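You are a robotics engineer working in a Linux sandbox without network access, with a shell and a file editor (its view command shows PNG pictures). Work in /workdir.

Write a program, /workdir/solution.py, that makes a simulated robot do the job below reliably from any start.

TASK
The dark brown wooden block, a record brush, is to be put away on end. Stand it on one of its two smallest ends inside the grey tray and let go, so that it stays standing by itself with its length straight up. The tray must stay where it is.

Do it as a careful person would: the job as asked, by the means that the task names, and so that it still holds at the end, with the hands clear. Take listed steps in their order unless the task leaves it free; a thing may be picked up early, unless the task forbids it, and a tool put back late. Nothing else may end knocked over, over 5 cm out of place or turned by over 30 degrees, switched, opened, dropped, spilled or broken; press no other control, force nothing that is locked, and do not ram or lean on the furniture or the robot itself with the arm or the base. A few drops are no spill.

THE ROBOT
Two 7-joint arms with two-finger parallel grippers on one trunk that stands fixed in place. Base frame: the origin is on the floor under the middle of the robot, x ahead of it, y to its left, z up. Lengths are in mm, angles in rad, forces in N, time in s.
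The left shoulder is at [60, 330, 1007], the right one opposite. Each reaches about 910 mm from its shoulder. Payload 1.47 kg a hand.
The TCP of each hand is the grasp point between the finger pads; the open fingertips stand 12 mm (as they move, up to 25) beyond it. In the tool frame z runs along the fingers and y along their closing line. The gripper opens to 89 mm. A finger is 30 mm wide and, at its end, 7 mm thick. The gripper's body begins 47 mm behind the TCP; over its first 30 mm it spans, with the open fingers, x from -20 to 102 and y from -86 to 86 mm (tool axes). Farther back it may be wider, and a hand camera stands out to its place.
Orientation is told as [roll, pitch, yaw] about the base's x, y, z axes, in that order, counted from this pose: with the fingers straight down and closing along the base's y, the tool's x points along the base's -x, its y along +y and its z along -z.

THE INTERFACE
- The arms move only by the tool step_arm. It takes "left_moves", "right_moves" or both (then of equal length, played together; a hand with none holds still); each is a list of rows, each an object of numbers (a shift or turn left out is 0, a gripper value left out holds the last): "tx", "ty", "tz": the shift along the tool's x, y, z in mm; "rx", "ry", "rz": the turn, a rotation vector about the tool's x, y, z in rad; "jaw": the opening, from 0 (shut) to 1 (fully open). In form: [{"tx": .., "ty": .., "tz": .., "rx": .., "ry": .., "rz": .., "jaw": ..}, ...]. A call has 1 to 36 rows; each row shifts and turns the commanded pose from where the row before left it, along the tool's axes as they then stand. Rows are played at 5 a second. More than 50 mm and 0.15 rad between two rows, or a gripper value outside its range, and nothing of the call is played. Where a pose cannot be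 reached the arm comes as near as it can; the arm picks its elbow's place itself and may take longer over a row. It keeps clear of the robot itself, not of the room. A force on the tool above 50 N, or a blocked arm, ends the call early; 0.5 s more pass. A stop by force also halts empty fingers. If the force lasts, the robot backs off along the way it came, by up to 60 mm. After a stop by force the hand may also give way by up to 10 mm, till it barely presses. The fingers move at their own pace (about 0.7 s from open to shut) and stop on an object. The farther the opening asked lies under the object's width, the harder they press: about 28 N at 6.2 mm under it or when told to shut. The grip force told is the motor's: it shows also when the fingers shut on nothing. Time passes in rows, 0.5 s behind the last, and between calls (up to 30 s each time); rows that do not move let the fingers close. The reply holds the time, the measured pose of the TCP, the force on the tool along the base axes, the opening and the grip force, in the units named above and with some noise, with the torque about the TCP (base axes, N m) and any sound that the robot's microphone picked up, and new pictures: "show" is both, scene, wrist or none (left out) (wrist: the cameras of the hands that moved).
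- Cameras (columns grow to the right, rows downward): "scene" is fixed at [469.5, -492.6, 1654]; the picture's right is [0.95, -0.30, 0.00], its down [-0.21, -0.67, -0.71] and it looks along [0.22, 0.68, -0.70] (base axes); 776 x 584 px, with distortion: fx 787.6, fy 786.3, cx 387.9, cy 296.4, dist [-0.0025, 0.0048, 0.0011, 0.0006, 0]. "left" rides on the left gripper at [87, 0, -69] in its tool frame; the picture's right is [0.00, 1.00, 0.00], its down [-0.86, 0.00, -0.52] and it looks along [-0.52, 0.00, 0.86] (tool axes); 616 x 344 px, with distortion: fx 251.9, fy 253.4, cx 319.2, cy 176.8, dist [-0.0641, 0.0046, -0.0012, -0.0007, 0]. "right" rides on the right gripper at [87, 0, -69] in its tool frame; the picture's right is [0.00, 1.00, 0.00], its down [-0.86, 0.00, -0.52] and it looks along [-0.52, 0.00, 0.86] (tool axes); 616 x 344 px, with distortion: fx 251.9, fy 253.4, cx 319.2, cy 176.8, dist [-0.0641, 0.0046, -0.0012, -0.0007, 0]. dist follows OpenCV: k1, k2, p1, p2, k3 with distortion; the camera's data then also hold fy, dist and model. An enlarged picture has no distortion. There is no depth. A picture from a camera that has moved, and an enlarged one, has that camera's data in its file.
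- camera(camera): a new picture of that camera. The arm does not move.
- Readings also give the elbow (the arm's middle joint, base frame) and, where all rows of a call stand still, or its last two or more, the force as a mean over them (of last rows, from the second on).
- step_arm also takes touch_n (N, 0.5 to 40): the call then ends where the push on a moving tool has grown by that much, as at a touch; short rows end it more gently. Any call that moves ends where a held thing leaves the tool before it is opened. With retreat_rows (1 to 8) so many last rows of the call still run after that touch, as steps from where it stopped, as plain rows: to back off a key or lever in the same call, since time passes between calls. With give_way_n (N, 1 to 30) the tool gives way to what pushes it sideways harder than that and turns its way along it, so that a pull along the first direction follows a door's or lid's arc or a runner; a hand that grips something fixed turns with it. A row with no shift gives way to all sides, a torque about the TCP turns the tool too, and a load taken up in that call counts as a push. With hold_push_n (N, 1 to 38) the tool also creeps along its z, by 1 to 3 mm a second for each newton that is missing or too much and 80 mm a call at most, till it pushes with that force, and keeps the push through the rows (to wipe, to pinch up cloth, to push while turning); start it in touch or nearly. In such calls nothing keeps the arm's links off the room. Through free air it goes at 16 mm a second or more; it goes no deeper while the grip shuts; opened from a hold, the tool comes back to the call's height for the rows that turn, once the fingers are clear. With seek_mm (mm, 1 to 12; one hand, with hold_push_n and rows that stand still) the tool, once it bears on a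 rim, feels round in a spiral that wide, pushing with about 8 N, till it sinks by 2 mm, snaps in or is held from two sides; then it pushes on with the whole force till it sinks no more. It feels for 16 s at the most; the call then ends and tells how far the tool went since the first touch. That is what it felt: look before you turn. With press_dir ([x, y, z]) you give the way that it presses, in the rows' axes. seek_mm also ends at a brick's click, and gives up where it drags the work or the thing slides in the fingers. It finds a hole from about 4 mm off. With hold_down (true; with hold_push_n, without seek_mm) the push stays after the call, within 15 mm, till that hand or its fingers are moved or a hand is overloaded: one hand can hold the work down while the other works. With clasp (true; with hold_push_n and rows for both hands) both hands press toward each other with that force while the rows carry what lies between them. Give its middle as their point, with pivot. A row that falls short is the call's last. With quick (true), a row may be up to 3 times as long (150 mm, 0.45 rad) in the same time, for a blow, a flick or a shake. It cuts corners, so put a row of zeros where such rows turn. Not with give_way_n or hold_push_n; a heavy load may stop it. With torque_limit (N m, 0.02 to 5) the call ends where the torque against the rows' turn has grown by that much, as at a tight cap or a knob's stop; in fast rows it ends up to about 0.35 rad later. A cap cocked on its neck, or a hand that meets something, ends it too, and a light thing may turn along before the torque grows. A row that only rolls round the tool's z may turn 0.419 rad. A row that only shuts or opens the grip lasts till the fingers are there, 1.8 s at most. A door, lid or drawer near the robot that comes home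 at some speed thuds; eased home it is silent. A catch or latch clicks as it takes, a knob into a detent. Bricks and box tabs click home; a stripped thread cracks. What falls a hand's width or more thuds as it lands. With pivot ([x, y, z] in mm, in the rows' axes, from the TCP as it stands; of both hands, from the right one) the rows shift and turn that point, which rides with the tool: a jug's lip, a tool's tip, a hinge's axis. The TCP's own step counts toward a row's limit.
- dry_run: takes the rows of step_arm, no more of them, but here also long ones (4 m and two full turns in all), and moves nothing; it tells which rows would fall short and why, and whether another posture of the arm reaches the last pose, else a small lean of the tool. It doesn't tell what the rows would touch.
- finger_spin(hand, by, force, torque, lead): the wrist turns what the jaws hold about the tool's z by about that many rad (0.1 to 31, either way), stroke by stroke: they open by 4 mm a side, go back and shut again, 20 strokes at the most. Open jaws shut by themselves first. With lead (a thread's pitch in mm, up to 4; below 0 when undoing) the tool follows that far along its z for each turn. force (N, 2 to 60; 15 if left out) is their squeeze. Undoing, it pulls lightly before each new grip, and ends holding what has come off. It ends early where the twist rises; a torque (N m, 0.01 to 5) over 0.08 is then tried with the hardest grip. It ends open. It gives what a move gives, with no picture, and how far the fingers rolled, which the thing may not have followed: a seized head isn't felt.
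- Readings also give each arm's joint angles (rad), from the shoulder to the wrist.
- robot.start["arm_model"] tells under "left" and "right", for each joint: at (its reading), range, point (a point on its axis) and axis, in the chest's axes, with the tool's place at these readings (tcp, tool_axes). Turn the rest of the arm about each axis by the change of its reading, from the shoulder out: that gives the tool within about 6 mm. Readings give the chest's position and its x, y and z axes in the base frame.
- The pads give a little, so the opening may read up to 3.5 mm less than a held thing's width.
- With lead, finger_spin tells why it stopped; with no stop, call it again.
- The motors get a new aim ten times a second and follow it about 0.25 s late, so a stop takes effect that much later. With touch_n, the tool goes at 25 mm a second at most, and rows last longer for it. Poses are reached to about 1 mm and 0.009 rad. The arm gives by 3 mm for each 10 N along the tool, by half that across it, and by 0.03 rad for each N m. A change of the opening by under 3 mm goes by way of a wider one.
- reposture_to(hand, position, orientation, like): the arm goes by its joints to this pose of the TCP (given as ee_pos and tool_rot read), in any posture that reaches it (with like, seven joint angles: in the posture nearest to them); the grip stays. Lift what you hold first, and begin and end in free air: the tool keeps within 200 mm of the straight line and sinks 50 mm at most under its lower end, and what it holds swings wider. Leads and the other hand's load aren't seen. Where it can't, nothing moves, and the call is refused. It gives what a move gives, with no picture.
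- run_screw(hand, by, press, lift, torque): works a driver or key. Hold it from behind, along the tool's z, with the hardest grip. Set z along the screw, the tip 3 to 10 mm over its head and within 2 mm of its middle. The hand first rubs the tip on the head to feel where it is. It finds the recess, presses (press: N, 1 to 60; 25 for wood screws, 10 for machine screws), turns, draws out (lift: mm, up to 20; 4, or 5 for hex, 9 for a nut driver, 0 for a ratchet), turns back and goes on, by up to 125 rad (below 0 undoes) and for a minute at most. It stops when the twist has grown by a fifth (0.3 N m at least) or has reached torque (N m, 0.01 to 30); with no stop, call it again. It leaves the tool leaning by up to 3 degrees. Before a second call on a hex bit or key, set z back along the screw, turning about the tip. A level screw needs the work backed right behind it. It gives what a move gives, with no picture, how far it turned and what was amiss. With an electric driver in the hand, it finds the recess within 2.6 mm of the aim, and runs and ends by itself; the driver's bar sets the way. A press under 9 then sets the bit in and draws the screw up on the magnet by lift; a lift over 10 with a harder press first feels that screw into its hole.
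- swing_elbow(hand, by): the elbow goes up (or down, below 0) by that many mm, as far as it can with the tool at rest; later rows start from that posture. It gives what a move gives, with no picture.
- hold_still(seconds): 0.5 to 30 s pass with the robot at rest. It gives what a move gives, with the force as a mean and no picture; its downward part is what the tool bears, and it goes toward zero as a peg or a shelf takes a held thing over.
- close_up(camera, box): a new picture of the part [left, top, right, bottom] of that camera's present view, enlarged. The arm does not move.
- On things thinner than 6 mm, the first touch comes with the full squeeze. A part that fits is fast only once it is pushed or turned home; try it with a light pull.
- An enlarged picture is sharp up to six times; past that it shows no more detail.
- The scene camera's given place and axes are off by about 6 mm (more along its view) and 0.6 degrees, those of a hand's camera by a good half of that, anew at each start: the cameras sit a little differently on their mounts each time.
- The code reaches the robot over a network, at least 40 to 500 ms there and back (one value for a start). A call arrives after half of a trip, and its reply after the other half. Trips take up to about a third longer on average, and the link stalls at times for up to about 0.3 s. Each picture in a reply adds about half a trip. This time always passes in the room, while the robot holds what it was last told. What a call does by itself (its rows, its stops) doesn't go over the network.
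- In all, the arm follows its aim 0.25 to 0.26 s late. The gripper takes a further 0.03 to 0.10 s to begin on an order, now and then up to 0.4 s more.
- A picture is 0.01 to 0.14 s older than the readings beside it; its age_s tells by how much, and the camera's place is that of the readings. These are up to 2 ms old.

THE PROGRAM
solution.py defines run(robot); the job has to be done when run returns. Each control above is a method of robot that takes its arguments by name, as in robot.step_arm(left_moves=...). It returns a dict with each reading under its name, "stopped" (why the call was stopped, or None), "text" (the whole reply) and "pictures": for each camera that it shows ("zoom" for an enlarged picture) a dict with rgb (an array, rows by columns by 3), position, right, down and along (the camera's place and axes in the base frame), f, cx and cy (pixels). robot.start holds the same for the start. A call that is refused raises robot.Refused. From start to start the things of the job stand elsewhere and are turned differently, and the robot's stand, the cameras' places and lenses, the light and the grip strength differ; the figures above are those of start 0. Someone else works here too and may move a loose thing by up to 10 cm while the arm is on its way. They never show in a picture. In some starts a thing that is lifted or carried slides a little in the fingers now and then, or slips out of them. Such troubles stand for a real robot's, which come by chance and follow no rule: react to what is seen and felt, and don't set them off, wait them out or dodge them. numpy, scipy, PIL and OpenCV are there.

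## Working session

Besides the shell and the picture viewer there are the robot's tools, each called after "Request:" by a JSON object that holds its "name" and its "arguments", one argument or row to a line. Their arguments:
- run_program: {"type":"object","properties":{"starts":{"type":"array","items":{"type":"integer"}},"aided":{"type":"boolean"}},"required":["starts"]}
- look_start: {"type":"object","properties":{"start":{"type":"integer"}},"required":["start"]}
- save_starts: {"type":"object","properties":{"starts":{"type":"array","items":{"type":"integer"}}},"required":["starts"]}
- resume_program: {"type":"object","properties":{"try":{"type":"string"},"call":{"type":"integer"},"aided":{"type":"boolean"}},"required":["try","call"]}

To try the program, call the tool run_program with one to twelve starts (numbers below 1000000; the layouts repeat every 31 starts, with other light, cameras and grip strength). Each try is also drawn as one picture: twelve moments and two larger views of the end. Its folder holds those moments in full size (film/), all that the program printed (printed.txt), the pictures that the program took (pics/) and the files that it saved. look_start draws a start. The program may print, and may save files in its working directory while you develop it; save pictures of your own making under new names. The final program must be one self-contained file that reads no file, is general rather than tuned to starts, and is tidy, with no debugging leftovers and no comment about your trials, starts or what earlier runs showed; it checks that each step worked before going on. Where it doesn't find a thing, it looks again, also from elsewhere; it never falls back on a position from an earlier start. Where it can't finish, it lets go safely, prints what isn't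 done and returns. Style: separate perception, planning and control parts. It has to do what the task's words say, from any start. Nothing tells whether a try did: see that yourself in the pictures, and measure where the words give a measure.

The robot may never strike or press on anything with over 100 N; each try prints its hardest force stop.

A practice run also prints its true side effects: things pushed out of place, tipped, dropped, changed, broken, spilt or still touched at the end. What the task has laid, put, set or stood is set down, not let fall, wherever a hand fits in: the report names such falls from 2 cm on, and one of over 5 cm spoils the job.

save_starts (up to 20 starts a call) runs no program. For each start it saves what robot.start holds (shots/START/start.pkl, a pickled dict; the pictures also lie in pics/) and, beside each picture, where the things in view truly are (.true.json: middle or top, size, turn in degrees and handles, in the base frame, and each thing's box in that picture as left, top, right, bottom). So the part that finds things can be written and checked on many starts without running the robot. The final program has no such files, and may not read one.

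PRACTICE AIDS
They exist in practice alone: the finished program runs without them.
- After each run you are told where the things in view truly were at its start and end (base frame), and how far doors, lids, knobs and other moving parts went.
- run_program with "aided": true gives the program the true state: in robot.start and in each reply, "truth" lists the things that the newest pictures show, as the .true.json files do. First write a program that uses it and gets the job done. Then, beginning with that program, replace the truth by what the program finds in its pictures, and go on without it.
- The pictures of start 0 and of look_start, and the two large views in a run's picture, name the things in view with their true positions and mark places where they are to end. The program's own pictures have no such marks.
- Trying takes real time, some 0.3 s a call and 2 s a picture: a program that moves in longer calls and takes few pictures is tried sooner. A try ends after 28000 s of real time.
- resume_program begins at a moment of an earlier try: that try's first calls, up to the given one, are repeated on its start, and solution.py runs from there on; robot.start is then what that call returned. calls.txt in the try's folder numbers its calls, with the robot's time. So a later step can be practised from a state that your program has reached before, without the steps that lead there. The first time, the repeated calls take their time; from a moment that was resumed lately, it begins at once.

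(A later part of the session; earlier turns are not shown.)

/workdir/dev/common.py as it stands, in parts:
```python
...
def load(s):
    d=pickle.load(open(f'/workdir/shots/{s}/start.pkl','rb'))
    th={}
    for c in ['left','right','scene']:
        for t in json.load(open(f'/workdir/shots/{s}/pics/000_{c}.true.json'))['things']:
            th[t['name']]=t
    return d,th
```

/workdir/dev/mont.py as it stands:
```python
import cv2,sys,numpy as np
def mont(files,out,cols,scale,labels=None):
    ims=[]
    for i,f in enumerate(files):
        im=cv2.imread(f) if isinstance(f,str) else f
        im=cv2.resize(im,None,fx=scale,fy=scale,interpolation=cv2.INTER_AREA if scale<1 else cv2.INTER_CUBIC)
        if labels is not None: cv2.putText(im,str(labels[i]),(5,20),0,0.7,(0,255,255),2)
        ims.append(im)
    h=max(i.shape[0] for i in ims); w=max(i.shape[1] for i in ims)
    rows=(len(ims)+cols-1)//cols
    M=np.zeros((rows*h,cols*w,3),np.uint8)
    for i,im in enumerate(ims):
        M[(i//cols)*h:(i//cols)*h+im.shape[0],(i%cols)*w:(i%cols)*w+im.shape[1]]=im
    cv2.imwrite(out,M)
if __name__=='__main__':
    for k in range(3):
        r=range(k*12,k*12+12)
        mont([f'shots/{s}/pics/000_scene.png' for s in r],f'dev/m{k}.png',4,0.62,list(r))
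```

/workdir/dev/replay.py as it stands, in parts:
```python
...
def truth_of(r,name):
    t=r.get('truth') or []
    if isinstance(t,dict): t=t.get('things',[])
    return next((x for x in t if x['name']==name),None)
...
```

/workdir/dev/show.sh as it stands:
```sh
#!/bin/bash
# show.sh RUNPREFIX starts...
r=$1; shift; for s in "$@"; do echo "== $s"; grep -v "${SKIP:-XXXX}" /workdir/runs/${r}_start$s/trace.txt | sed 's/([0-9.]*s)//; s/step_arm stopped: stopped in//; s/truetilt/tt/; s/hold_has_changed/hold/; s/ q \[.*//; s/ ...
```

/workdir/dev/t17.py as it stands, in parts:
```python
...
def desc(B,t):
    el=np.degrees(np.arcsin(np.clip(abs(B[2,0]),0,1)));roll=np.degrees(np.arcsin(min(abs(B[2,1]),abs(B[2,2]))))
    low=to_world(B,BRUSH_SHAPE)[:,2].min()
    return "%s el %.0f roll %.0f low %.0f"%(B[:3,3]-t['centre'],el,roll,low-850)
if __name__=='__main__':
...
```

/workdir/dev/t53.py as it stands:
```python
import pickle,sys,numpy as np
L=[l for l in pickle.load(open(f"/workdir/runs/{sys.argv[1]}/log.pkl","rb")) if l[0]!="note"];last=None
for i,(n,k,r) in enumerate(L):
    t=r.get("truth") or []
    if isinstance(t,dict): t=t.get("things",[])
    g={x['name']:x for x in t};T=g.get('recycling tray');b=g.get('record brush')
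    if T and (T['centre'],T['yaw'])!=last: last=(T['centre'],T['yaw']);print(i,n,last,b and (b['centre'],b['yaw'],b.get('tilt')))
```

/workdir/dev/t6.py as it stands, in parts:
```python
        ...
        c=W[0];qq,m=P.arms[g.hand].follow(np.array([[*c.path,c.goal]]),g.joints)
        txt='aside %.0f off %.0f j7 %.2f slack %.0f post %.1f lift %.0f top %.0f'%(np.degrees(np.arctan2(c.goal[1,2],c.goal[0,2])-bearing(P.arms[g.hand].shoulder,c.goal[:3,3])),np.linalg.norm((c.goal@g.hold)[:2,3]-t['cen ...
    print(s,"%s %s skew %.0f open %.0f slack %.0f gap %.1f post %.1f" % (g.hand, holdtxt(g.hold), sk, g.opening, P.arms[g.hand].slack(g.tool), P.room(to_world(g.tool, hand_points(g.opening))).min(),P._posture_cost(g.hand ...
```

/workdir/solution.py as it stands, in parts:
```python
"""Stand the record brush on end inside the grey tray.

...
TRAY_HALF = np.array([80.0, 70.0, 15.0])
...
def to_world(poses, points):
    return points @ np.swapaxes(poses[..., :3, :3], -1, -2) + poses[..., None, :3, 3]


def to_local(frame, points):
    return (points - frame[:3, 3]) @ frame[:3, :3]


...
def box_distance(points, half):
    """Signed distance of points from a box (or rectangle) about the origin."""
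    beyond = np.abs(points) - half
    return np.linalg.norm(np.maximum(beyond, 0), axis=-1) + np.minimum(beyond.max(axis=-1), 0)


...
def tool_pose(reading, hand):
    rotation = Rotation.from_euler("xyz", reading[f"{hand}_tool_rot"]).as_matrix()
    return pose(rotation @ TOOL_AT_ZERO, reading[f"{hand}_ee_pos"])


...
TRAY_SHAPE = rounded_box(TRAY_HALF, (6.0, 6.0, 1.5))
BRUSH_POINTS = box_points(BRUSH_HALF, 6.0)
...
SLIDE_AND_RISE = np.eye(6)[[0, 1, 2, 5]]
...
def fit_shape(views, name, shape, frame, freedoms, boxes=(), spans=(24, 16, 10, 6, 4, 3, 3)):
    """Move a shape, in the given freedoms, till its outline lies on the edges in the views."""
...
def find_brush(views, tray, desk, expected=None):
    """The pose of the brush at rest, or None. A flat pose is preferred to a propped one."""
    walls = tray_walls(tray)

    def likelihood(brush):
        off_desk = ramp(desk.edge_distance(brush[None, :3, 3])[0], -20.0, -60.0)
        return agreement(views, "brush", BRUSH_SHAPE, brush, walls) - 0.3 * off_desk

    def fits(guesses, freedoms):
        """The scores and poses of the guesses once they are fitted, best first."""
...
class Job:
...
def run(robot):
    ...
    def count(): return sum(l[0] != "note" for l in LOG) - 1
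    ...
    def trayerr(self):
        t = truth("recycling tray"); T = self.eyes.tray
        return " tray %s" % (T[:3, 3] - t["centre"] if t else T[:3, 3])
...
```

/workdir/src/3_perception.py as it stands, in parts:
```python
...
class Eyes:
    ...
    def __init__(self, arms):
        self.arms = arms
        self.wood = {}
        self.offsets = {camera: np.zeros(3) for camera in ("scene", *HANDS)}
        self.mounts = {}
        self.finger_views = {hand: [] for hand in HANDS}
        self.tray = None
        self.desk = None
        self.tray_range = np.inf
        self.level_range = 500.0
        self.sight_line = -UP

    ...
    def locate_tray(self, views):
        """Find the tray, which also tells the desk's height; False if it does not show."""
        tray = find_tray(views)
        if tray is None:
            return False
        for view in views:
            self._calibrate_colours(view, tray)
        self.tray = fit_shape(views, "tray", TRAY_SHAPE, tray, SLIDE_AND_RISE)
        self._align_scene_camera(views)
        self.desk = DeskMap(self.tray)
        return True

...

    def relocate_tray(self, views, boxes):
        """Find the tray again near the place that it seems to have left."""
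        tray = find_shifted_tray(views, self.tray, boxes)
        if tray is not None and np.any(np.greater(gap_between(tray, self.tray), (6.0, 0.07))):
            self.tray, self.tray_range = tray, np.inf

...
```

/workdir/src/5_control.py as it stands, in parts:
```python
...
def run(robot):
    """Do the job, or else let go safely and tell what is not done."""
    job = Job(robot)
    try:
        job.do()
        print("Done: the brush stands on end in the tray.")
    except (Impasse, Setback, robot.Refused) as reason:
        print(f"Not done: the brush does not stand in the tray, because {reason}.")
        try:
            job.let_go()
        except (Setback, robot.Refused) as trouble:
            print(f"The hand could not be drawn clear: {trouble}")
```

```bash
cd /workdir && W=190 dev/show.sh 032 150; cd dev; python t53.py 032_start150
```

```text
== 150
#0 survey : [789.7 35.4 863.2] yaw 64 el 0.0 | err [ 1.7 -0.6 -2.8] yaw -0.3 tt 0 tray [ 2. -0.5 -2.8]
#0 grasp : right d 22.0 h 30.9 sl 38.0 area 723 skew 0 open 89 slack 62 gap 16.9
#7 find_brush : [788.3 36.8 868.6] yaw 65 el 0.0 | err [0.3 0.8 2.6] yaw 0.8 tt 0 tray [-0.1 1.7 2.6]
#7 grasp : right d 22.0 h 30.9 sl 38.0 area 723 skew 0 open 89 slack 60 gap 18.4
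#10 find_brush : [788.4 36.1 867.2] yaw 65 el 0.0 | err [0.4 0.1 1.2] yaw 0.7 tt 0 tray [-1.3 1.9 1.2]
#10 grasp : right d 22.0 h 30.9 sl 38.0 area 723 skew 0 open 89 slack 60 gap 19.8
#15 straddle : True z 882.5
#17 choose_carry : upright True goal [674.7 112.2 937.6] head 46 slack 91 z [ 917.7 1019. ]
 #18 row 4 (right hand): the held thing left the tool; the comma [0.6, -0.5, 0.9] [-0.3, -1.1, 0.0]
#23 find_brush : [784. 30.5 867.2] yaw 63 el 0.0 | err [0. 1.5 1.2] yaw 0.7 tt 0 tray [-1.5 2.3 1.2]
#23 grasp : right d 22.0 h 30.9 sl 38.0 area 723 skew 0 open 89 slack 71 gap 20.3
#26 find_brush : [784. 29.6 867.2] yaw 62 el 0.0 | err [0. 0.6 1.2] yaw 0.2 tt 0 tray [-0.8 2. 1.2]
#26 grasp : right d 22.0 h 30.9 sl 38.0 area 723 skew 0 open 89 slack 72 gap 19.5
#31 straddle : True z 882.1
#33 choose_carry : upright True goal [674.9 112.4 937.6] head 46 slack 90 z [ 917.1 1019. ]
#37 hold : False [rough 1.3 axis -0.2] w 33.9 d 21.8 h 31.2 sl 38.0 [783.8 28.7 902.6] yaw 62 el -0.1 | err [-0.2 -0.3 0.6] yaw 0.1 tt 0 tray [-1.1 2. 1.2]
 #38 row 12 (right hand): the held thing left the tool; the comm [0.5, 0.1, 0.7] [0.2, -0.2, 0.5]
#43 find_brush : [750.9 61. 867.2] yaw 35 el 0.0 | err [0.9 1. 1.2] yaw 0.6 tt 0 tray [1.2 2.2 1.2]
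#43 grasp : right d 50.0 h 43.9 sl 45.0 area 257 skew 0 open 46 slack 84 gap 1.7
#48 find_brush : [750.1 62.1 867.2] yaw 35 el 0.0 | err [0.1 2.1 1.2] yaw 0.6 tt 0 tray [0.4 2.5 1.2]
#48 grasp : right d 50.0 h 44.6 sl 55.0 area 272 skew 0 open 46 slack 58 gap 3.0
#52 find_brush : [749.8 61.1 867.2] yaw 34 el 0.0 | err [-0.2 1.1 1.2] yaw 0.4 tt 0 tray [-0.5 1.3 1.2]
#52 grasp : right d 50.0 h 44.6 sl 55.0 area 272 skew 0 open 46 slack 59 gap 3.0
#57 straddle : True z 896.2
#59 choose_carry : upright False goal [767.7 19.7 895.8] head 26 slack 61 z [910. 909.8]
 #60 row 3 (right hand): the held thing left the tool; the comma [0.0, -0.2, 0.1] [0.6, -0.8, -0.3]
#65 find_brush : [746.3 67.8 867.2] yaw 35 el 0.0 | err [0.3 1.8 1.2] yaw 0.3 tt 0 tray [-0.5 0.3 1.2]
#65 grasp : None
#65 drag : right tool [741. 64.7 911.1] slant 46 draw [ -6.9 -39.4 0. ] slack 87
#69 find_brush : [745.4 67. 867.2] yaw 35 el 0.0 | err [-0.6 1. 1.2] yaw 0.3 tt 0 tray [-0.4 0.9 1.2]
#69 grasp : None
#69 drag : right tool [740.1 64. 911.1] slant 46 draw [ -6.9 -39.4 0. ] slack 88
#77 find_brush : [740.6 26.2 867.2] yaw 37 el 0.0 | err [0.6 0.2 1.2] yaw -0.8 tt 0 tray [-0.2 1.4 1.2]
#77 drag : [740.6 26.2 867.2] yaw 37 el 0.0 | err [0.6 0.2 1.2] yaw -0.8 tt 0 tray [-0.2 1.4 1.2]
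#77 grasp : right d 22.0 h 43.9 sl 45.0 area 257 skew 0 open 52 slack 136 gap 11.0
#81 find_brush : [740.6 26.4 867.2] yaw 37 el 0.0 | err [0.6 0.4 1.2] yaw -0.7 tt 0 tray [-0.2 2.2 1.2]
#81 grasp : right d 22.0 h 37.9 sl 45.0 area 471 skew 6 open 60 slack 130 gap 7.7
#87 straddle : True z 889.3
#89 choose_carry : upright True goal [651.5 130.9 937.8] head 7 slack 97 z [ 974.2 1019.2]
#93 hold : False [rough 1.7 axis 0.1] w 34.1 d 25.0 h 38.4 sl 45.0 [737.2 27.9 951.5] yaw 43 el -0.0 | err [ 0.2 -0.1 1.5] yaw 0.4 tt 0 tray [-0.6 1.5 1.2]
 #94 row 7 (right hand): the held thing left the tool; the comma [-0.3, 0.7, 0.1] [-0.7, 1.1, 0.9]
#99 find_brush : [747.8 20.3 867.2] yaw 44 el 0.0 | err [0.8 1.3 1.2] yaw 0.4 tt 0 tray [-0.6 1.5 1.2]
#99 grasp : right d 22.0 h 30.9 sl 38.0 area 723 skew 6 open 72 slack 131 gap 11.2
#103 find_brush : [747.4 18.8 867.2] yaw 44 el 0.0 | err [ 0.4 -0.2 1.2] yaw -0.1 tt 0 tray [-0.7 2.1 1.2]
#103 grasp : right d 22.0 h 30.9 sl 38.0 area 723 skew 6 open 72 slack 133 gap 12.3
#108 straddle : True z 882.2
#110 choose_carry : upright True goal [668.6 119.9 937.6] head 77 slack 57 z [ 917.3 1019. ]
 #111 row 4 (right hand): the held thing left the tool; the comma [-0.8, -0.1, -0.5] [-0.7, 0.1, -0.2]
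#116 find_brush : [746.1 21.4 867.2] yaw 49 el 0.0 | err [0.1 1.4 1.2] yaw 0.2 tt 0 tray [-1.2 1.6 1.2]
#116 grasp : right d 22.0 h 30.9 sl 38.0 area 723 skew 0 open 72 slack 134 gap 12.3
#120 find_brush : [745.5 20.8 867.2] yaw 49 el 0.0 | err [-0.5 0.8 1.2] yaw 0.1 tt 0 tray [-1.1 2.2 1.2]
#120 grasp : right d 22.0 h 30.9 sl 38.0 area 723 skew 0 open 72 slack 135 gap 12.4
#125 straddle : True z 882.2
#127 choose_carry : upright True goal [668.3 119.9 937.6] head 77 slack 57 z [ 917.2 1019. ]
#131 hold : False [rough -0.0 axis -0.3] w 34.0 d 22.1 h 31.7 sl 38.0 [745.4 20.2 901.3] yaw 49 el -0.0 | err [-0.6 0.2 0.3] yaw 0.1 tt 0 tray [-1.2 1.4 1.2]
#136 hold : True [rough -1.6 axis -2.9] w 34.0 d 20.4 h 32.2 sl 35.1 [671. 136.5 987.3] yaw 63 el -88.6 | err [-0. -0.5 0.3] yaw -1.7 tt 91 tray [-1. -1.5 1.2]
#137 choose_carry : upright True goal [668.5 115.5 939.3] head 77 slack 52 z [1018.5 1019.2]
#141 hold : False [rough 1.2 axis -0.2] w 34.0 d 20.3 h 32.4 sl 35.1 [671.6 131.3 986.7] yaw -97 el -88.6 | err [-0.4 -0.7 0.7] yaw 3.0 tt 88 tray [-0.9 -1.5 1.2]
#145 hold : False [rough 1.0 axis 0.8] w 34.0 d 16.3 h 31.9 sl 35.1 [672.2 131.3 906.7] yaw -94 el -88.7 | err [ 0.2 -1.7 0.7] yaw 5.6 tt 88 tray [ 0.3 -0.3 1.2]
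#145 lower : True [672.2 131.3 906.7] yaw -94 el -88.7 | err [ 0.2 -1.7 0.7] yaw 5.6 tt 88
#150 find_brush : [671.8 129.9 907.2] yaw 86 el -90.0 | err [-0.2 -1.1 1.2] yaw 9.0 tt 90 tray [ 0.3 -0.3 1.2]
0 start ([686.0, 120.0, 865.0], 45.0) ([788.0, 36.0, 866.0], -116.0, 0)
38 step_arm ([673.0, 132.0, 865.0], 44.0) ([750.0, 60.0, 866.0], -146.0, 0)
```

View /workdir/runs/032_start150/film.png

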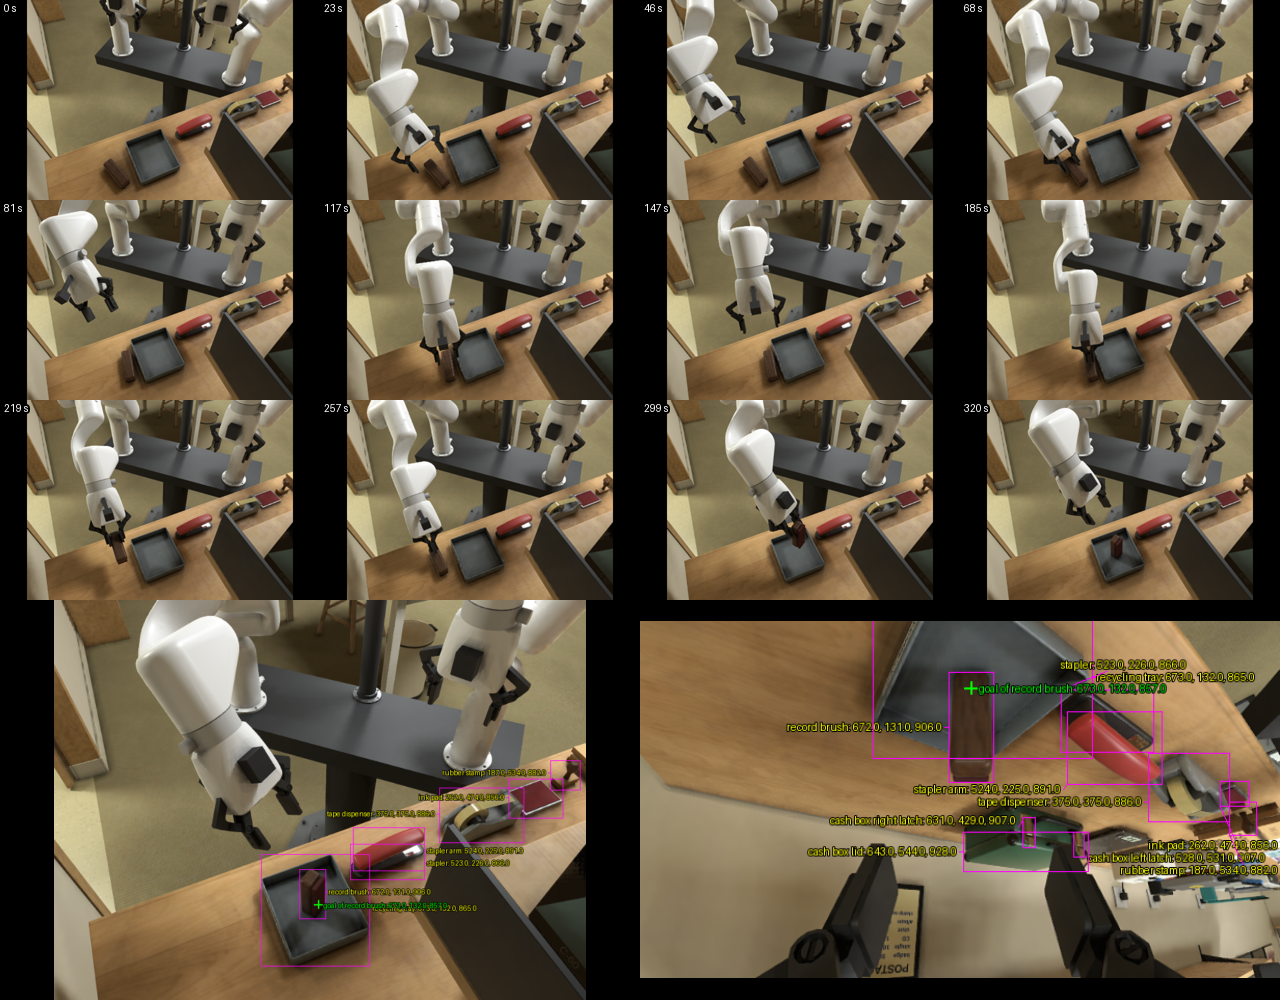

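```bash
cd /workdir/dev && cat > t59.py <<'E'
import sys,pickle,glob;sys.path.insert(0,'/workdir')
from solution import *
from replay import truth_of
np.set_printoptions(precision=0,suppress=True,linewidth=200)
# every slip in the aided logs: where the brush was, and how far the tray went
for f in sorted(glob.glob('/workdir/runs/0*/log.pkl')):
    if int(f.split('/')[3][:3])<12: continue
    try: L=pickle.load(open(f,'rb'))
    except Exception: continue
    if not L[0][2].get('truth'): continue
    R=dict(L[0][2]);note=None;n=0;tr=truth_of(R,'recycling tray');pend=None
    for name,k,r in L[1:]:
        if name=='note': note=r;continue
        n+=1;before=dict(R)
        if name!='dry_run': R.update(r)
        t=truth_of(r,'recycling tray');b=truth_of(r,'record brush')
        if 'left the tool' in (r.get('stopped') or '') and note and note.get('hold') is not None:
            h=note['hand'];B=tool_pose(R,h)@note['hold'];T=note['tray'];p=to_world(B,BRUSH_POINTS);lo=p[p[:,2].argmin()]
            side=box_distance(to_local(T,p)[:,:2],TRAY_HALF[:2])
            pend=(f.split('/')[3],n,r['stopped'][11:17],len(k[h+'_moves']),'low %.0f'%(lo[2]-850),'el %.0f'%np.degrees(np.arcsin(B[2,0])),'side %.0f..%.0f'%(side.min(),side.max()),'lowside %.0f'%side[p[:,2].argmin()]),tr
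        if t: tr=t
        if pend and t and b:
            print(*pend[0],'| tray moved %.0f'%np.linalg.norm(np.subtract(t['centre'],pend[1]['centre'])),'brush at',np.array(b['centre']),'side %.0f'%box_distance(to_local(T,np.array(b['centre'],float))[:2],TRAY_HALF[:2]));pend=None
E
python t59.py
```

```text
012_start10 43 row 10 36 low 56 el -9 side 42..118 lowside 57 | tray moved 0 brush at [822.  20. 866.] side 98
012_start20 16 row 4  4 low 36 el -0 side 73..181 lowside 180 | tray moved 0 brush at [939. 117. 866.] side 121
013_start6 20 row 12 20 low 83 el -43 side 28..130 lowside 99 | tray moved 1 brush at [797.  85. 883.] side 32
014_start6 16 row 13 18 low 85 el -39 side 38..142 lowside 113 | tray moved 0 brush at [787.  14. 866.] side 75
018_start10 46 row 17 36 low 71 el -20 side 9..97 lowside 32 | tray moved 0 brush at [893.   3. 867.] side 161
018_start29 94 row 7  7 low 86 el 0 side 42..106 lowside 74 | tray moved 0 brush at [756. 235. 866.] side 52
018_start29 144 row 4  4 low 34 el 0 side 40..132 lowside 40 | tray moved 0 brush at [768. 265. 866.] side 81
026_start106 19 row 19 36 low 86 el -34 side 44..141 lowside 115 | tray moved 8 brush at [ 771. -114.  867.] side 50
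026_start106 38 row 7  7 low 84 el 0 side 11..120 lowside 11 | tray moved 1 brush at [ 738. -135.  866.] side 79
026_start3330 19 row 15 36 low 74 el -24 side 76..176 lowside 153 | tray moved 0 brush at [ 639. -172.  866.] side 104
026_start3330 42 row 4  4 low 36 el 0 side 70..132 lowside 70 | tray moved 0 brush at [ 637. -171.  866.] side 101
032_start150 18 row 4  4 low 35 el -0 side 31..100 lowside 63 | tray moved 0 brush at [784.  29. 866.] side 66
032_start150 38 row 12 36 low 64 el -15 side -4..69 lowside 48 | tray moved 18 brush at [750.  60. 866.] side 20
032_start150 60 row 3  3 low 16 el -0 side 9..60 lowside 60 | tray moved 0 brush at [746.  66. 866.] side 29
032_start150 94 row 7  36 low 87 el -4 side 0..64 lowside 10 | tray moved 0 brush at [747.  19. 866.] side 64
032_start150 111 row 4  4 low 35 el -0 side 41..86 lowside 41 | tray moved 0 brush at [746.  20. 866.] side 64
032_start152 22 row 8  36 low 54 el -7 side 29..116 lowside 87 | tray moved 0 brush at [777. -15. 866.] side 89
```

```bash
cd /workdir && python - <<'E'
def sub(f,a,b):
    s=open(f).read();assert s.count(a)==1,(f,a,s.count(a));open(f,'w').write(s.replace(a,b))
P,C='src/3_perception.py','src/5_control.py'
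sub(P,"        self.tray = None\n        self.desk = None\n","        self.tray = self.first_tray = None\n        self.desk = None\n")
sub(P,'        self.tray = fit_shape(views, "tray", TRAY_SHAPE, tray, SLIDE_AND_RISE)\n',
      '        self.tray = self.first_tray = fit_shape(views, "tray", TRAY_SHAPE, tray, SLIDE_AND_RISE)\n')
sub(P,'''    def relocate_tray(self, views, boxes):
''','''    def tray_shift(self):
        """How far the tray has gone over the desk since it was first seen."""
        return np.linalg.norm((self.tray - self.first_tray)[:2, 3])

    def relocate_tray(self, views, boxes):
''')
sub(C,'''        print("Done: the brush stands on end in the tray.")
''','''        print("Done: the brush stands on end in the tray.")
        if job.eyes.tray_shift() > 15.0:
            print(f"But the tray has shifted by about {job.eyes.tray_shift():.0f} mm.")
''')
E
dev/build.sh && awk 'length>100' solution.py | wc -l && tail -16 solution.py && grep -c -i -E "open\(|pickle|truth|debug|trace" solution.py; python - <<'E'
import pickle,glob,numpy as np,ast,re
D=[]
for f in sorted(glob.glob('/workdir/runs/0[23]*/log.pkl')):
    N=[r['tray'] for n,k,r in pickle.load(open(f,'rb')) if n=='note' and r.get('tray') is not None]
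    if N: D.append(round(float(np.linalg.norm((N[-1]-N[0])[:2,3])),1))
print(sorted(D))
s=open('/workdir/solution.py').read();t=ast.parse(s)
names=[n.name for n in ast.walk(t) if isinstance(n,(ast.FunctionDef,ast.ClassDef))]+[x.id for n in t.body if isinstance(n,ast.Assign) for x in n.targets if isinstance(x,ast.Name)]
print('unused:',[n for n in set(names) if len(re.findall(r'\b'+n+r'\b',s))<2])
E
```

```text
0


def run(robot):
    """Do the job, or else let go safely and tell what is not done."""
    job = Job(robot)
    try:
        job.do()
        print("Done: the brush stands on end in the tray.")
        if job.eyes.tray_shift() > 15.0:
            print(f"But the tray has shifted by about {job.eyes.tray_shift():.0f} mm.")
    except (Impasse, Setback, robot.Refused) as reason:
        print(f"Not done: the brush does not stand in the tray, because {reason}.")
        try:
            job.let_go()
        except (Setback, robot.Refused) as trouble:
            print(f"The hand could not be drawn clear: {trouble}")
0
[0.4, 0.9, 1.4, 1.4, 1.7, 1.7, 1.9, 2.3, 2.5, 2.6, 3.2, 3.3, 3.5, 3.9, 3.9, 4.4, 5.5, 6.6, 7.0, 7.7, 10.8, 19.1]
unused: []
```

Request:
{"name": "run_program", "arguments": {
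  "starts": [1000,1001,1002,1003,1004,1005,1006,1007,1008,1009,1010,1011]
}}

```text
start 1000: the program ran to its end; ended at 58 s after 34 calls; force stops 0; side effects: none; picture: runs/033_start1000/film.png
truly, at the start (base frame, mm): record brush middle [792.0, -78.0, 866.0], turned -82.0 degrees; recycling tray middle [686.0, 120.0, 865.0], turned 45.0 degrees; stapler arm middle [524.0, 225.0, 891.0], turned to -0.0 degrees (shut 0.0, open 9.0); tape dispenser middle [375.0, 375.0, 886.0], turned -45.0 degrees; stapler middle [523.0, 226.0, 866.0], turned -45.0 degrees; ink pad middle [262.0, 474.0, 856.0], turned -45.0 degrees
truly, at the end (base frame, mm): record brush middle [688.0, 123.0, 906.0], turned -157.0 degrees; recycling tray middle [686.0, 120.0, 865.0], turned 45.0 degrees; stapler arm middle [524.0, 225.0, 891.0], turned to -0.0 degrees (shut 0.0, open 9.0); stapler middle [523.0, 226.0, 866.0], turned -45.0 degrees; cash box right latch middle [631.0, 429.0, 907.0], turned to 0.2 degrees (shut 0.0, open 100.0); tape dispenser middle [375.0, 375.0, 886.0], turned -45.0 degrees
truly, parts that move: stapler arm turns from 0 (shut) to 9 (open) degrees: -0 at the start, -0 to -0 on the way, -0 at the end; cash box lid turns from 0 (shut) to 100 (open) degrees: -0.2 at the start, -0.2 to -0.2 on the way, -0.2 at the end; cash box right latch turns from 0 (shut) to 100 (open) degrees: 0.2 at the start, 0.2 to 0.2 on the way, 0.2 at the end; cash box left latch turns from 0 (shut) to 100 (open) degrees: 0.2 at the start, 0.2 to 0.2 on the way, 0.2 at the end
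Done: the brush stands on end in the tray.

start 1001: the program ran to its end; ended at 79 s after 40 calls; force stops 0; side effects: none; picture: runs/033_start1001/film.png
truly, at the start (base frame, mm): record brush middle [790.0, 6.0, 866.0], turned -3.0 degrees; recycling tray middle [686.0, 120.0, 865.0], turned 45.0 degrees; stapler arm middle [524.0, 225.0, 891.0], turned to -0.0 degrees (shut 0.0, open 9.0); stapler middle [523.0, 226.0, 866.0], turned -45.0 degrees; tape dispenser middle [375.0, 375.0, 886.0], turned -45.0 degrees; ink pad middle [262.0, 474.0, 856.0], turned -45.0 degrees; cash box right latch middle [631.0, 429.0, 907.0], turned to 0.2 degrees (shut 0.0, open 100.0); cash box left latch middle [528.0, 531.0, 907.0], turned to 0.2 degrees (shut 0.0, open 100.0)
truly, at the end (base frame, mm): record brush middle [687.0, 123.0, 906.0], turned 132.0 degrees; recycling tray middle [686.0, 120.0, 865.0], turned 45.0 degrees; stapler arm middle [524.0, 225.0, 891.0], turned to -0.0 degrees (shut 0.0, open 9.0); stapler middle [523.0, 226.0, 866.0], turned -45.0 degrees; cash box right latch middle [631.0, 429.0, 907.0], turned to 0.2 degrees (shut 0.0, open 100.0); tape dispenser middle [375.0, 375.0, 886.0], turned -45.0 degrees; cash box lid middle [643.0, 543.0, 928.0], turned to -0.2 degrees (shut 0.0, open 100.0); cash box left latch middle [528.0, 531.0, 907.0], turned to 0.2 degrees (shut 0.0, open 100.0); cash box middle [630.0, 531.0, 879.0], turned -45.0 degrees
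truly, parts that move: stapler arm turns from 0 (shut) to 9 (open) degrees: -0 at the start, -0 to -0 on the way, -0 at the end; cash box right latch turns from 0 (shut) to 100 (open) degrees: 0.2 at the start, 0.2 to 0.2 on the way, 0.2 at the end; cash box left latch turns from 0 (shut) to 100 (open) degrees: 0.2 at the start, 0.2 to 0.2 on the way, 0.2 at the end; cash box lid turns from 0 (shut) to 100 (open) degrees: -0.2 at the start, -0.2 to -0.2 on the way, -0.2 at the end
Done: the brush stands on end in the tray.

start 1002: the program ran to its end; ended at 64 s after 35 calls; force stops 0; side effects: none; picture: runs/033_start1002/film.png
truly, at the start (base frame, mm): record brush middle [870.0, 27.0, 866.0], turned 81.0 degrees; recycling tray middle [721.0, 155.0, 865.0], turned 45.0 degrees; stapler arm middle [560.0, 261.0, 891.0], turned to -0.0 degrees (shut 0.0, open 9.0); stapler middle [559.0, 262.0, 866.0], turned -45.0 degrees; tape dispenser middle [410.0, 410.0, 886.0], turned -45.0 degrees; ink pad middle [297.0, 509.0, 856.0], turned -45.0 degrees
truly, at the end (base frame, mm): record brush middle [699.0, 141.0, 906.0], turned -154.0 degrees; recycling tray middle [721.0, 155.0, 865.0], turned 45.0 degrees; stapler arm middle [560.0, 261.0, 891.0], turned to -0.0 degrees (shut 0.0, open 9.0); stapler middle [559.0, 262.0, 866.0], turned -45.0 degrees; tape dispenser middle [410.0, 410.0, 886.0], turned -45.0 degrees; ink pad middle [297.0, 509.0, 856.0], turned -45.0 degrees; cash box right latch middle [666.0, 464.0, 907.0], turned to 0.2 degrees (shut 0.0, open 100.0); cash box left latch middle [563.0, 567.0, 907.0], turned to 0.2 degrees (shut 0.0, open 100.0); rubber stamp middle [223.0, 569.0, 882.0], turned -45.0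 degrees
truly, parts that move: stapler arm turns from 0 (shut) to 9 (open) degrees: -0 at the start, -0 to -0 on the way, -0 at the end; cash box right latch turns from 0 (shut) to 100 (open) degrees: 0.2 at the start, 0.2 to 0.2 on the way, 0.2 at the end; cash box left latch turns from 0 (shut) to 100 (open) degrees: 0.2 at the start, 0.2 to 0.2 on the way, 0.2 at the end; cash box lid turns from 0 (shut) to 100 (open) degrees: -0.2 at the start, -0.2 to -0.2 on the way, -0.2 at the end
Done: the brush stands on end in the tray.

start 1003: the program ran to its end; ended at 56 s after 34 calls; force stops 0; side effects: none; picture: runs/033_start1003/film.png
truly, at the start (base frame, mm): record brush middle [879.0, -1.0, 866.0], turned 92.0 degrees; recycling tray middle [686.0, 120.0, 865.0], turned 45.0 degrees; stapler arm middle [524.0, 225.0, 891.0], turned to -0.0 degrees (shut 0.0, open 9.0); tape dispenser middle [375.0, 375.0, 886.0], turned -45.0 degrees; stapler middle [523.0, 226.0, 866.0], turned -45.0 degrees; ink pad middle [262.0, 474.0, 856.0], turned -45.0 degrees; cash box right latch middle [631.0, 429.0, 907.0], turned to 0.2 degrees (shut 0.0, open 100.0); cash box left latch middle [528.0, 531.0, 907.0], turned to 0.2 degrees (shut 0.0, open 100.0); rubber stamp middle [187.0, 534.0, 882.0], turned -45.0 degrees
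truly, at the end (base frame, mm): record brush middle [679.0, 119.0, 906.0], turned 22.0 degrees; recycling tray middle [686.0, 120.0, 865.0], turned 45.0 degrees; stapler arm middle [524.0, 225.0, 891.0], turned to -0.0 degrees (shut 0.0, open 9.0); stapler middle [523.0, 226.0, 866.0], turned -45.0 degrees; cash box right latch middle [631.0, 429.0, 907.0], turned to 0.2 degrees (shut 0.0, open 100.0); tape dispenser middle [375.0, 375.0, 886.0], turned -45.0 degrees
truly, parts that move: stapler arm turns from 0 (shut) to 9 (open) degrees: -0 at the start, -0 to -0 on the way, -0 at the end; cash box right latch turns from 0 (shut) to 100 (open) degrees: 0.2 at the start, 0.2 to 0.2 on the way, 0.2 at the end; cash box left latch turns from 0 (shut) to 100 (open) degrees: 0.2 at the start, 0.2 to 0.2 on the way, 0.2 at the end; cash box lid turns from 0 (shut) to 100 (open) degrees: -0.2 at the start, -0.2 to -0.2 on the way, -0.2 at the end
Done: the brush stands on end in the tray.

start 1004: the program ran to its end; ended at 57 s after 34 calls; force stops 0; side effects: none; picture: runs/033_start1004/film.png
truly, at the start (base frame, mm): record brush middle [846.0, -77.0, 866.0], turned 104.0 degrees; recycling tray middle [686.0, 120.0, 865.0], turned 45.0 degrees; stapler arm middle [524.0, 225.0, 891.0], turned to -0.0 degrees (shut 0.0, open 9.0); stapler middle [523.0, 226.0, 866.0], turned -45.0 degrees; tape dispenser middle [375.0, 375.0, 886.0], turned -45.0 degrees; ink pad middle [262.0, 474.0, 856.0], turned -45.0 degrees; cash box right latch middle [631.0, 429.0, 907.0], turned to 0.2 degrees (shut 0.0, open 100.0)
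truly, at the end (base frame, mm): record brush middle [686.0, 124.0, 906.0], turned 23.0 degrees; recycling tray middle [686.0, 120.0, 865.0], turned 45.0 degrees; stapler arm middle [524.0, 225.0, 891.0], turned to -0.0 degrees (shut 0.0, open 9.0); stapler middle [523.0, 226.0, 866.0], turned -45.0 degrees; cash box right latch middle [631.0, 429.0, 907.0], turned to 0.2 degrees (shut 0.0, open 100.0); tape dispenser middle [375.0, 375.0, 886.0], turned -45.0 degrees
truly, parts that move: stapler arm turns from 0 (shut) to 9 (open) degrees: -0 at the start, -0 to -0 on the way, -0 at the end; cash box right latch turns from 0 (shut) to 100 (open) degrees: 0.2 at the start, 0.2 to 0.2 on the way, 0.2 at the end; cash box lid turns from 0 (shut) to 100 (open) degrees: -0.2 at the start, -0.2 to -0.2 on the way, -0.2 at the end; cash box left latch turns from 0 (shut) to 100 (open) degrees: 0.2 at the start, 0.2 to 0.2 on the way, 0.2 at the end
Done: the brush stands on end in the tray.

start 1005: the program ran to its end; ended at 71 s after 36 calls; force stops 0; side effects: none; picture: runs/033_start1005/film.png
truly, at the start (base frame, mm): record brush middle [684.0, -296.0, 866.0], turned -13.0 degrees; recycling tray middle [670.0, 0.0, 865.0], turned 0.0 degrees; stapler arm middle [630.0, 189.0, 891.0], turned to -0.0 degrees (shut 0.0, open 9.0); stapler middle [630.0, 190.0, 866.0], turned -90.0 degrees
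truly, at the end (base frame, mm): record brush middle [670.0, 3.0, 906.0], turned 122.0 degrees; recycling tray middle [670.0, 0.0, 865.0], turned 0.0 degrees; stapler arm middle [630.0, 189.0, 891.0], turned to -0.0 degrees (shut 0.0, open 9.0); stapler middle [630.0, 190.0, 866.0], turned -90.0 degrees
truly, parts that move: stapler arm turns from 0 (shut) to 9 (open) degrees: -0 at the start, -0 to -0 on the way, -0 at the end
Done: the brush stands on end in the tray.

start 1006: the program ran to its end; ended at 59 s after 34 calls; force stops 0; side effects: none; picture: runs/033_start1006/film.png
truly, at the start (base frame, mm): record brush middle [806.0, 1.0, 866.0], turned -156.0 degrees; recycling tray middle [651.0, 155.0, 865.0], turned 45.0 degrees; stapler arm middle [489.0, 261.0, 891.0], turned to -0.0 degrees (shut 0.0, open 9.0); stapler middle [488.0, 262.0, 866.0], turned -45.0 degrees; tape dispenser middle [339.0, 410.0, 886.0], turned -45.0 degrees
truly, at the end (base frame, mm): record brush middle [650.0, 156.0, 906.0], turned 80.0 degrees; recycling tray middle [651.0, 155.0, 865.0], turned 45.0 degrees; stapler arm middle [489.0, 261.0, 891.0], turned to -0.0 degrees (shut 0.0, open 9.0); stapler middle [488.0, 262.0, 866.0], turned -45.0 degrees; tape dispenser middle [339.0, 410.0, 886.0], turned -45.0 degrees; cash box right latch middle [595.0, 464.0, 907.0], turned to 0.2 degrees (shut 0.0, open 100.0); cash box left latch middle [493.0, 567.0, 907.0], turned to 0.2 degrees (shut 0.0, open 100.0); ink pad middle [226.0, 509.0, 856.0], turned -45.0 degrees; cash box lid middle [607.0, 579.0, 928.0], turned to -0.2 degrees (shut 0.0, open 100.0)
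truly, parts that move: stapler arm turns from 0 (shut) to 9 (open) degrees: -0 at the start, -0 to -0 on the way, -0 at the end; cash box right latch turns from 0 (shut) to 100 (open) degrees: 0.2 at the start, 0.2 to 0.2 on the way, 0.2 at the end; cash box left latch turns from 0 (shut) to 100 (open) degrees: 0.2 at the start, 0.2 to 0.2 on the way, 0.2 at the end; cash box lid turns from 0 (shut) to 100 (open) degrees: -0.2 at the start, -0.2 to -0.2 on the way, -0.2 at the end
Done: the brush stands on end in the tray.

start 1007: the program ran to its end; ended at 65 s after 35 calls; force stops 0; side effects: none; picture: runs/033_start1007/film.png
truly, at the start (base frame, mm): record brush middle [927.0, 102.0, 866.0], turned -177.0 degrees; recycling tray middle [651.0, 155.0, 865.0], turned 45.0 degrees; stapler arm middle [489.0, 261.0, 891.0], turned to -0.0 degrees (shut 0.0, open 9.0); stapler middle [488.0, 262.0, 866.0], turned -45.0 degrees; tape dispenser middle [339.0, 410.0, 886.0], turned -45.0 degrees
truly, at the end (base frame, mm): record brush middle [649.0, 163.0, 906.0], turned -56.0 degrees; recycling tray middle [651.0, 155.0, 865.0], turned 45.0 degrees; stapler arm middle [489.0, 261.0, 891.0], turned to -0.0 degrees (shut 0.0, open 9.0); stapler middle [488.0, 262.0, 866.0], turned -45.0 degrees; cash box right latch middle [595.0, 464.0, 907.0], turned to 0.2 degrees (shut 0.0, open 100.0); cash box lid middle [607.0, 579.0, 928.0], turned to -0.2 degrees (shut 0.0, open 100.0); tape dispenser middle [339.0, 410.0, 886.0], turned -45.0 degrees; cash box left latch middle [493.0, 567.0, 907.0], turned to 0.2 degrees (shut 0.0, open 100.0); cash box middle [595.0, 566.0, 879.0], turned -45.0 degrees
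truly, parts that move: stapler arm turns from 0 (shut) to 9 (open) degrees: -0 at the start, -0 to -0 on the way, -0 at the end; cash box right latch turns from 0 (shut) to 100 (open) degrees: 0.2 at the start, 0.2 to 0.2 on the way, 0.2 at the end; cash box lid turns from 0 (shut) to 100 (open) degrees: -0.2 at the start, -0.2 to -0.2 on the way, -0.2 at the end; cash box left latch turns from 0 (shut) to 100 (open) degrees: 0.2 at the start, 0.2 to 0.2 on the way, 0.2 at the end
Done: the brush stands on end in the tray.

start 1008: the program ran to its end; ended at 59 s after 34 calls; force stops 0; side effects: none; picture: runs/033_start1008/film.png
truly, at the start (base frame, mm): record brush middle [849.0, 17.0, 866.0], turned -170.0 degrees; recycling tray middle [686.0, 120.0, 865.0], turned 45.0 degrees; stapler arm middle [524.0, 225.0, 891.0], turned to -0.0 degrees (shut 0.0, open 9.0); stapler middle [523.0, 226.0, 866.0], turned -45.0 degrees; tape dispenser middle [375.0, 375.0, 886.0], turned -45.0 degrees; ink pad middle [262.0, 474.0, 856.0], turned -45.0 degrees
truly, at the end (base frame, mm): record brush middle [683.0, 124.0, 906.0], turned -49.0 degrees; recycling tray middle [686.0, 120.0, 865.0], turned 45.0 degrees; stapler arm middle [524.0, 225.0, 891.0], turned to -0.0 degrees (shut 0.0, open 9.0); stapler middle [523.0, 226.0, 866.0], turned -45.0 degrees; cash box right latch middle [631.0, 429.0, 907.0], turned to 0.2 degrees (shut 0.0, open 100.0); tape dispenser middle [375.0, 375.0, 886.0], turned -45.0 degrees; cash box lid middle [643.0, 544.0, 928.0], turned to -0.2 degrees (shut 0.0, open 100.0); cash box left latch middle [528.0, 531.0, 907.0], turned to 0.2 degrees (shut 0.0, open 100.0); cash box middle [630.0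, 531.0, 879.0], turned -45.0 degrees
truly, parts that move: stapler arm turns from 0 (shut) to 9 (open) degrees: -0 at the start, -0 to -0 on the way, -0 at the end; cash box right latch turns from 0 (shut) to 100 (open) degrees: 0.2 at the start, 0.2 to 0.2 on the way, 0.2 at the end; cash box lid turns from 0 (shut) to 100 (open) degrees: -0.2 at the start, -0.2 to -0.2 on the way, -0.2 at the end; cash box left latch turns from 0 (shut) to 100 (open) degrees: 0.2 at the start, 0.2 to 0.2 on the way, 0.2 at the end
Done: the brush stands on end in the tray.

start 1009: the program ran to its end; ended at 124 s after 62 calls; force stops 0; side effects: none; picture: runs/033_start1009/film.png
truly, at the start (base frame, mm): record brush middle [817.0, -15.0, 866.0], turned -85.0 degrees; recycling tray middle [757.0, 120.0, 865.0], turned 45.0 degrees; tape dispenser middle [446.0, 375.0, 886.0], turned -45.0 degrees; stapler arm middle [595.0, 225.0, 891.0], turned to -0.0 degrees (shut 0.0, open 9.0); stapler middle [594.0, 226.0, 866.0], turned -45.0 degrees; ink pad middle [332.0, 474.0, 856.0], turned -45.0 degrees; rubber stamp middle [258.0, 534.0, 882.0], turned -45.0 degrees; cash box left latch middle [599.0, 531.0, 907.0], turned to 0.2 degrees (shut 0.0, open 100.0); cash box right latch middle [701.0, 429.0, 907.0], turned to 0.2 degrees (shut 0.0, open 100.0)
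truly, at the end (base frame, mm): record brush middle [755.0, 119.0, 906.0], turned -147.0 degrees; recycling tray middle [757.0, 120.0, 865.0], turned 45.0 degrees; stapler arm middle [595.0, 225.0, 891.0], turned to -0.0 degrees (shut 0.0, open 9.0); stapler middle [594.0, 226.0, 866.0], turned -45.0 degrees; cash box right latch middle [701.0, 429.0, 907.0], turned to 0.2 degrees (shut 0.0, open 100.0); tape dispenser middle [446.0, 375.0, 886.0], turned -45.0 degrees
truly, parts that move: stapler arm turns from 0 (shut) to 9 (open) degrees: -0 at the start, -0 to -0 on the way, -0 at the end; cash box left latch turns from 0 (shut) to 100 (open) degrees: 0.2 at the start, 0.2 to 0.2 on the way, 0.2 at the end; cash box right latch turns from 0 (shut) to 100 (open) degrees: 0.2 at the start, 0.2 to 0.2 on the way, 0.2 at the end; cash box lid turns from 0 (shut) to 100 (open) degrees: -0.2 at the start, -0.2 to -0.2 on the way, -0.2 at the end
Trying again: a move was stopped in row 4 (left hand): the held thing left the tool; the commanded pose is now the measured one
Done: the brush stands on end in the tray.

start 1010: the program ran to its end; ended at 65 s after 35 calls; force stops 0; side effects: none; picture: runs/033_start1010/film.png
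truly, at the start (base frame, mm): record brush middle [847.0, 61.0, 866.0], turned -105.0 degrees; recycling tray middle [686.0, 120.0, 865.0], turned 45.0 degrees; tape dispenser middle [375.0, 375.0, 886.0], turned -45.0 degrees; stapler arm middle [524.0, 225.0, 891.0], turned to -0.0 degrees (shut 0.0, open 9.0); stapler middle [523.0, 226.0, 866.0], turned -45.0 degrees; ink pad middle [262.0, 474.0, 856.0], turned -45.0 degrees; rubber stamp middle [187.0, 534.0, 882.0], turned -45.0 degrees
truly, at the end (base frame, mm): record brush middle [685.0, 121.0, 906.0], turned 66.0 degrees; recycling tray middle [686.0, 120.0, 865.0], turned 45.0 degrees; stapler arm middle [524.0, 225.0, 891.0], turned to -0.0 degrees (shut 0.0, open 9.0); stapler middle [523.0, 226.0, 866.0], turned -45.0 degrees; tape dispenser middle [375.0, 375.0, 886.0], turned -45.0 degrees; ink pad middle [262.0, 474.0, 856.0], turned -45.0 degrees; cash box left latch middle [528.0, 531.0, 907.0], turned to 0.2 degrees (shut 0.0, open 100.0); cash box right latch middle [631.0, 429.0, 907.0], turned to 0.2 degrees (shut 0.0, open 100.0); rubber stamp middle [187.0, 534.0, 882.0], turned -45.0 degrees; cash box lid middle [643.0, 543.0, 928.0], turned to -0.2 degrees (shut 0.0, open 100.0); postal scale tare button middle [410.0, 629.0, 869.0], slid to -0.0 (shut 0.0, open 2.0)
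truly, parts that move: stapler arm turns from 0 (shut) to 9 (open) degrees: -0 at the start, -0 to -0 on the way, -0 at the end; cash box left latch turns from 0 (shut) to 100 (open) degrees: 0.2 at the start, 0.2 to 0.2 on the way, 0.2 at the end; cash box right latch turns from 0 (shut) to 100 (open) degrees: 0.2 at the start, 0.2 to 0.2 on the way, 0.2 at the end; cash box lid turns from 0 (shut) to 100 (open) degrees: -0.2 at the start, -0.2 to -0.2 on the way, -0.2 at the end; postal scale tare button slides from 0 (shut) to 2 (open) mm: -0 at the start, -0 to -0 on the way, -0 at the end
Done: the brush stands on end in the tray.

start 1011: the program ran to its end; ended at 68 s after 36 calls; force stops 0; side effects: none; picture: runs/033_start1011/film.png
truly, at the start (base frame, mm): record brush middle [923.0, 112.0, 866.0], turned 115.0 degrees; recycling tray middle [721.0, 85.0, 865.0], turned 45.0 degrees; tape dispenser middle [410.0, 339.0, 886.0], turned -45.0 degrees; stapler arm middle [560.0, 190.0, 891.0], turned to -0.0 degrees (shut 0.0, open 9.0); stapler middle [559.0, 191.0, 866.0], turned -45.0 degrees; ink pad middle [297.0, 438.0, 856.0], turned -45.0 degrees; rubber stamp middle [223.0, 498.0, 882.0], turned -45.0 degrees
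truly, at the end (base frame, mm): record brush middle [720.0, 84.0, 906.0], turned 9.0 degrees; recycling tray middle [721.0, 85.0, 865.0], turned 45.0 degrees; stapler arm middle [560.0, 190.0, 891.0], turned to -0.0 degrees (shut 0.0, open 9.0); stapler middle [559.0, 191.0, 866.0], turned -45.0 degrees; cash box right latch middle [666.0, 393.0, 907.0], turned to 0.2 degrees (shut 0.0, open 100.0); tape dispenser middle [410.0, 339.0, 886.0], turned -45.0 degrees
truly, parts that move: stapler arm turns from 0 (shut) to 9 (open) degrees: -0 at the start, -0 to -0 on the way, -0 at the end; cash box right latch turns from 0 (shut) to 100 (open) degrees: 0.2 at the start, 0.2 to 0.2 on the way, 0.2 at the end; cash box lid turns from 0 (shut) to 100 (open) degrees: -0.2 at the start, -0.2 to -0.2 on the way, -0.2 at the end; cash box left latch turns from 0 (shut) to 100 (open) degrees: 0.2 at the start, 0.2 to 0.2 on the way, 0.2 at the end
Done: the brush stands on end in the tray.
```

```bash
cd /workdir; ls; wc -l solution.py; md5sum solution.py; ls -d runs/* 2>/dev/null | tail -5; ls -dt */ | head
```

```text
dev
m4.png
pics
runs
shots
solution.py
solution_029.py
src
src_022
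src_029
start0
tab.py
1811 solution.py
338d5d7f31489ba4eff0e14fe9eeb42b  solution.py
runs/033_start1008
runs/033_start1009
runs/033_start1010
runs/033_start1011
runs/x22
runs/
dev/
shots/
src_029/
src_022/
src/
pics/
start0/
```

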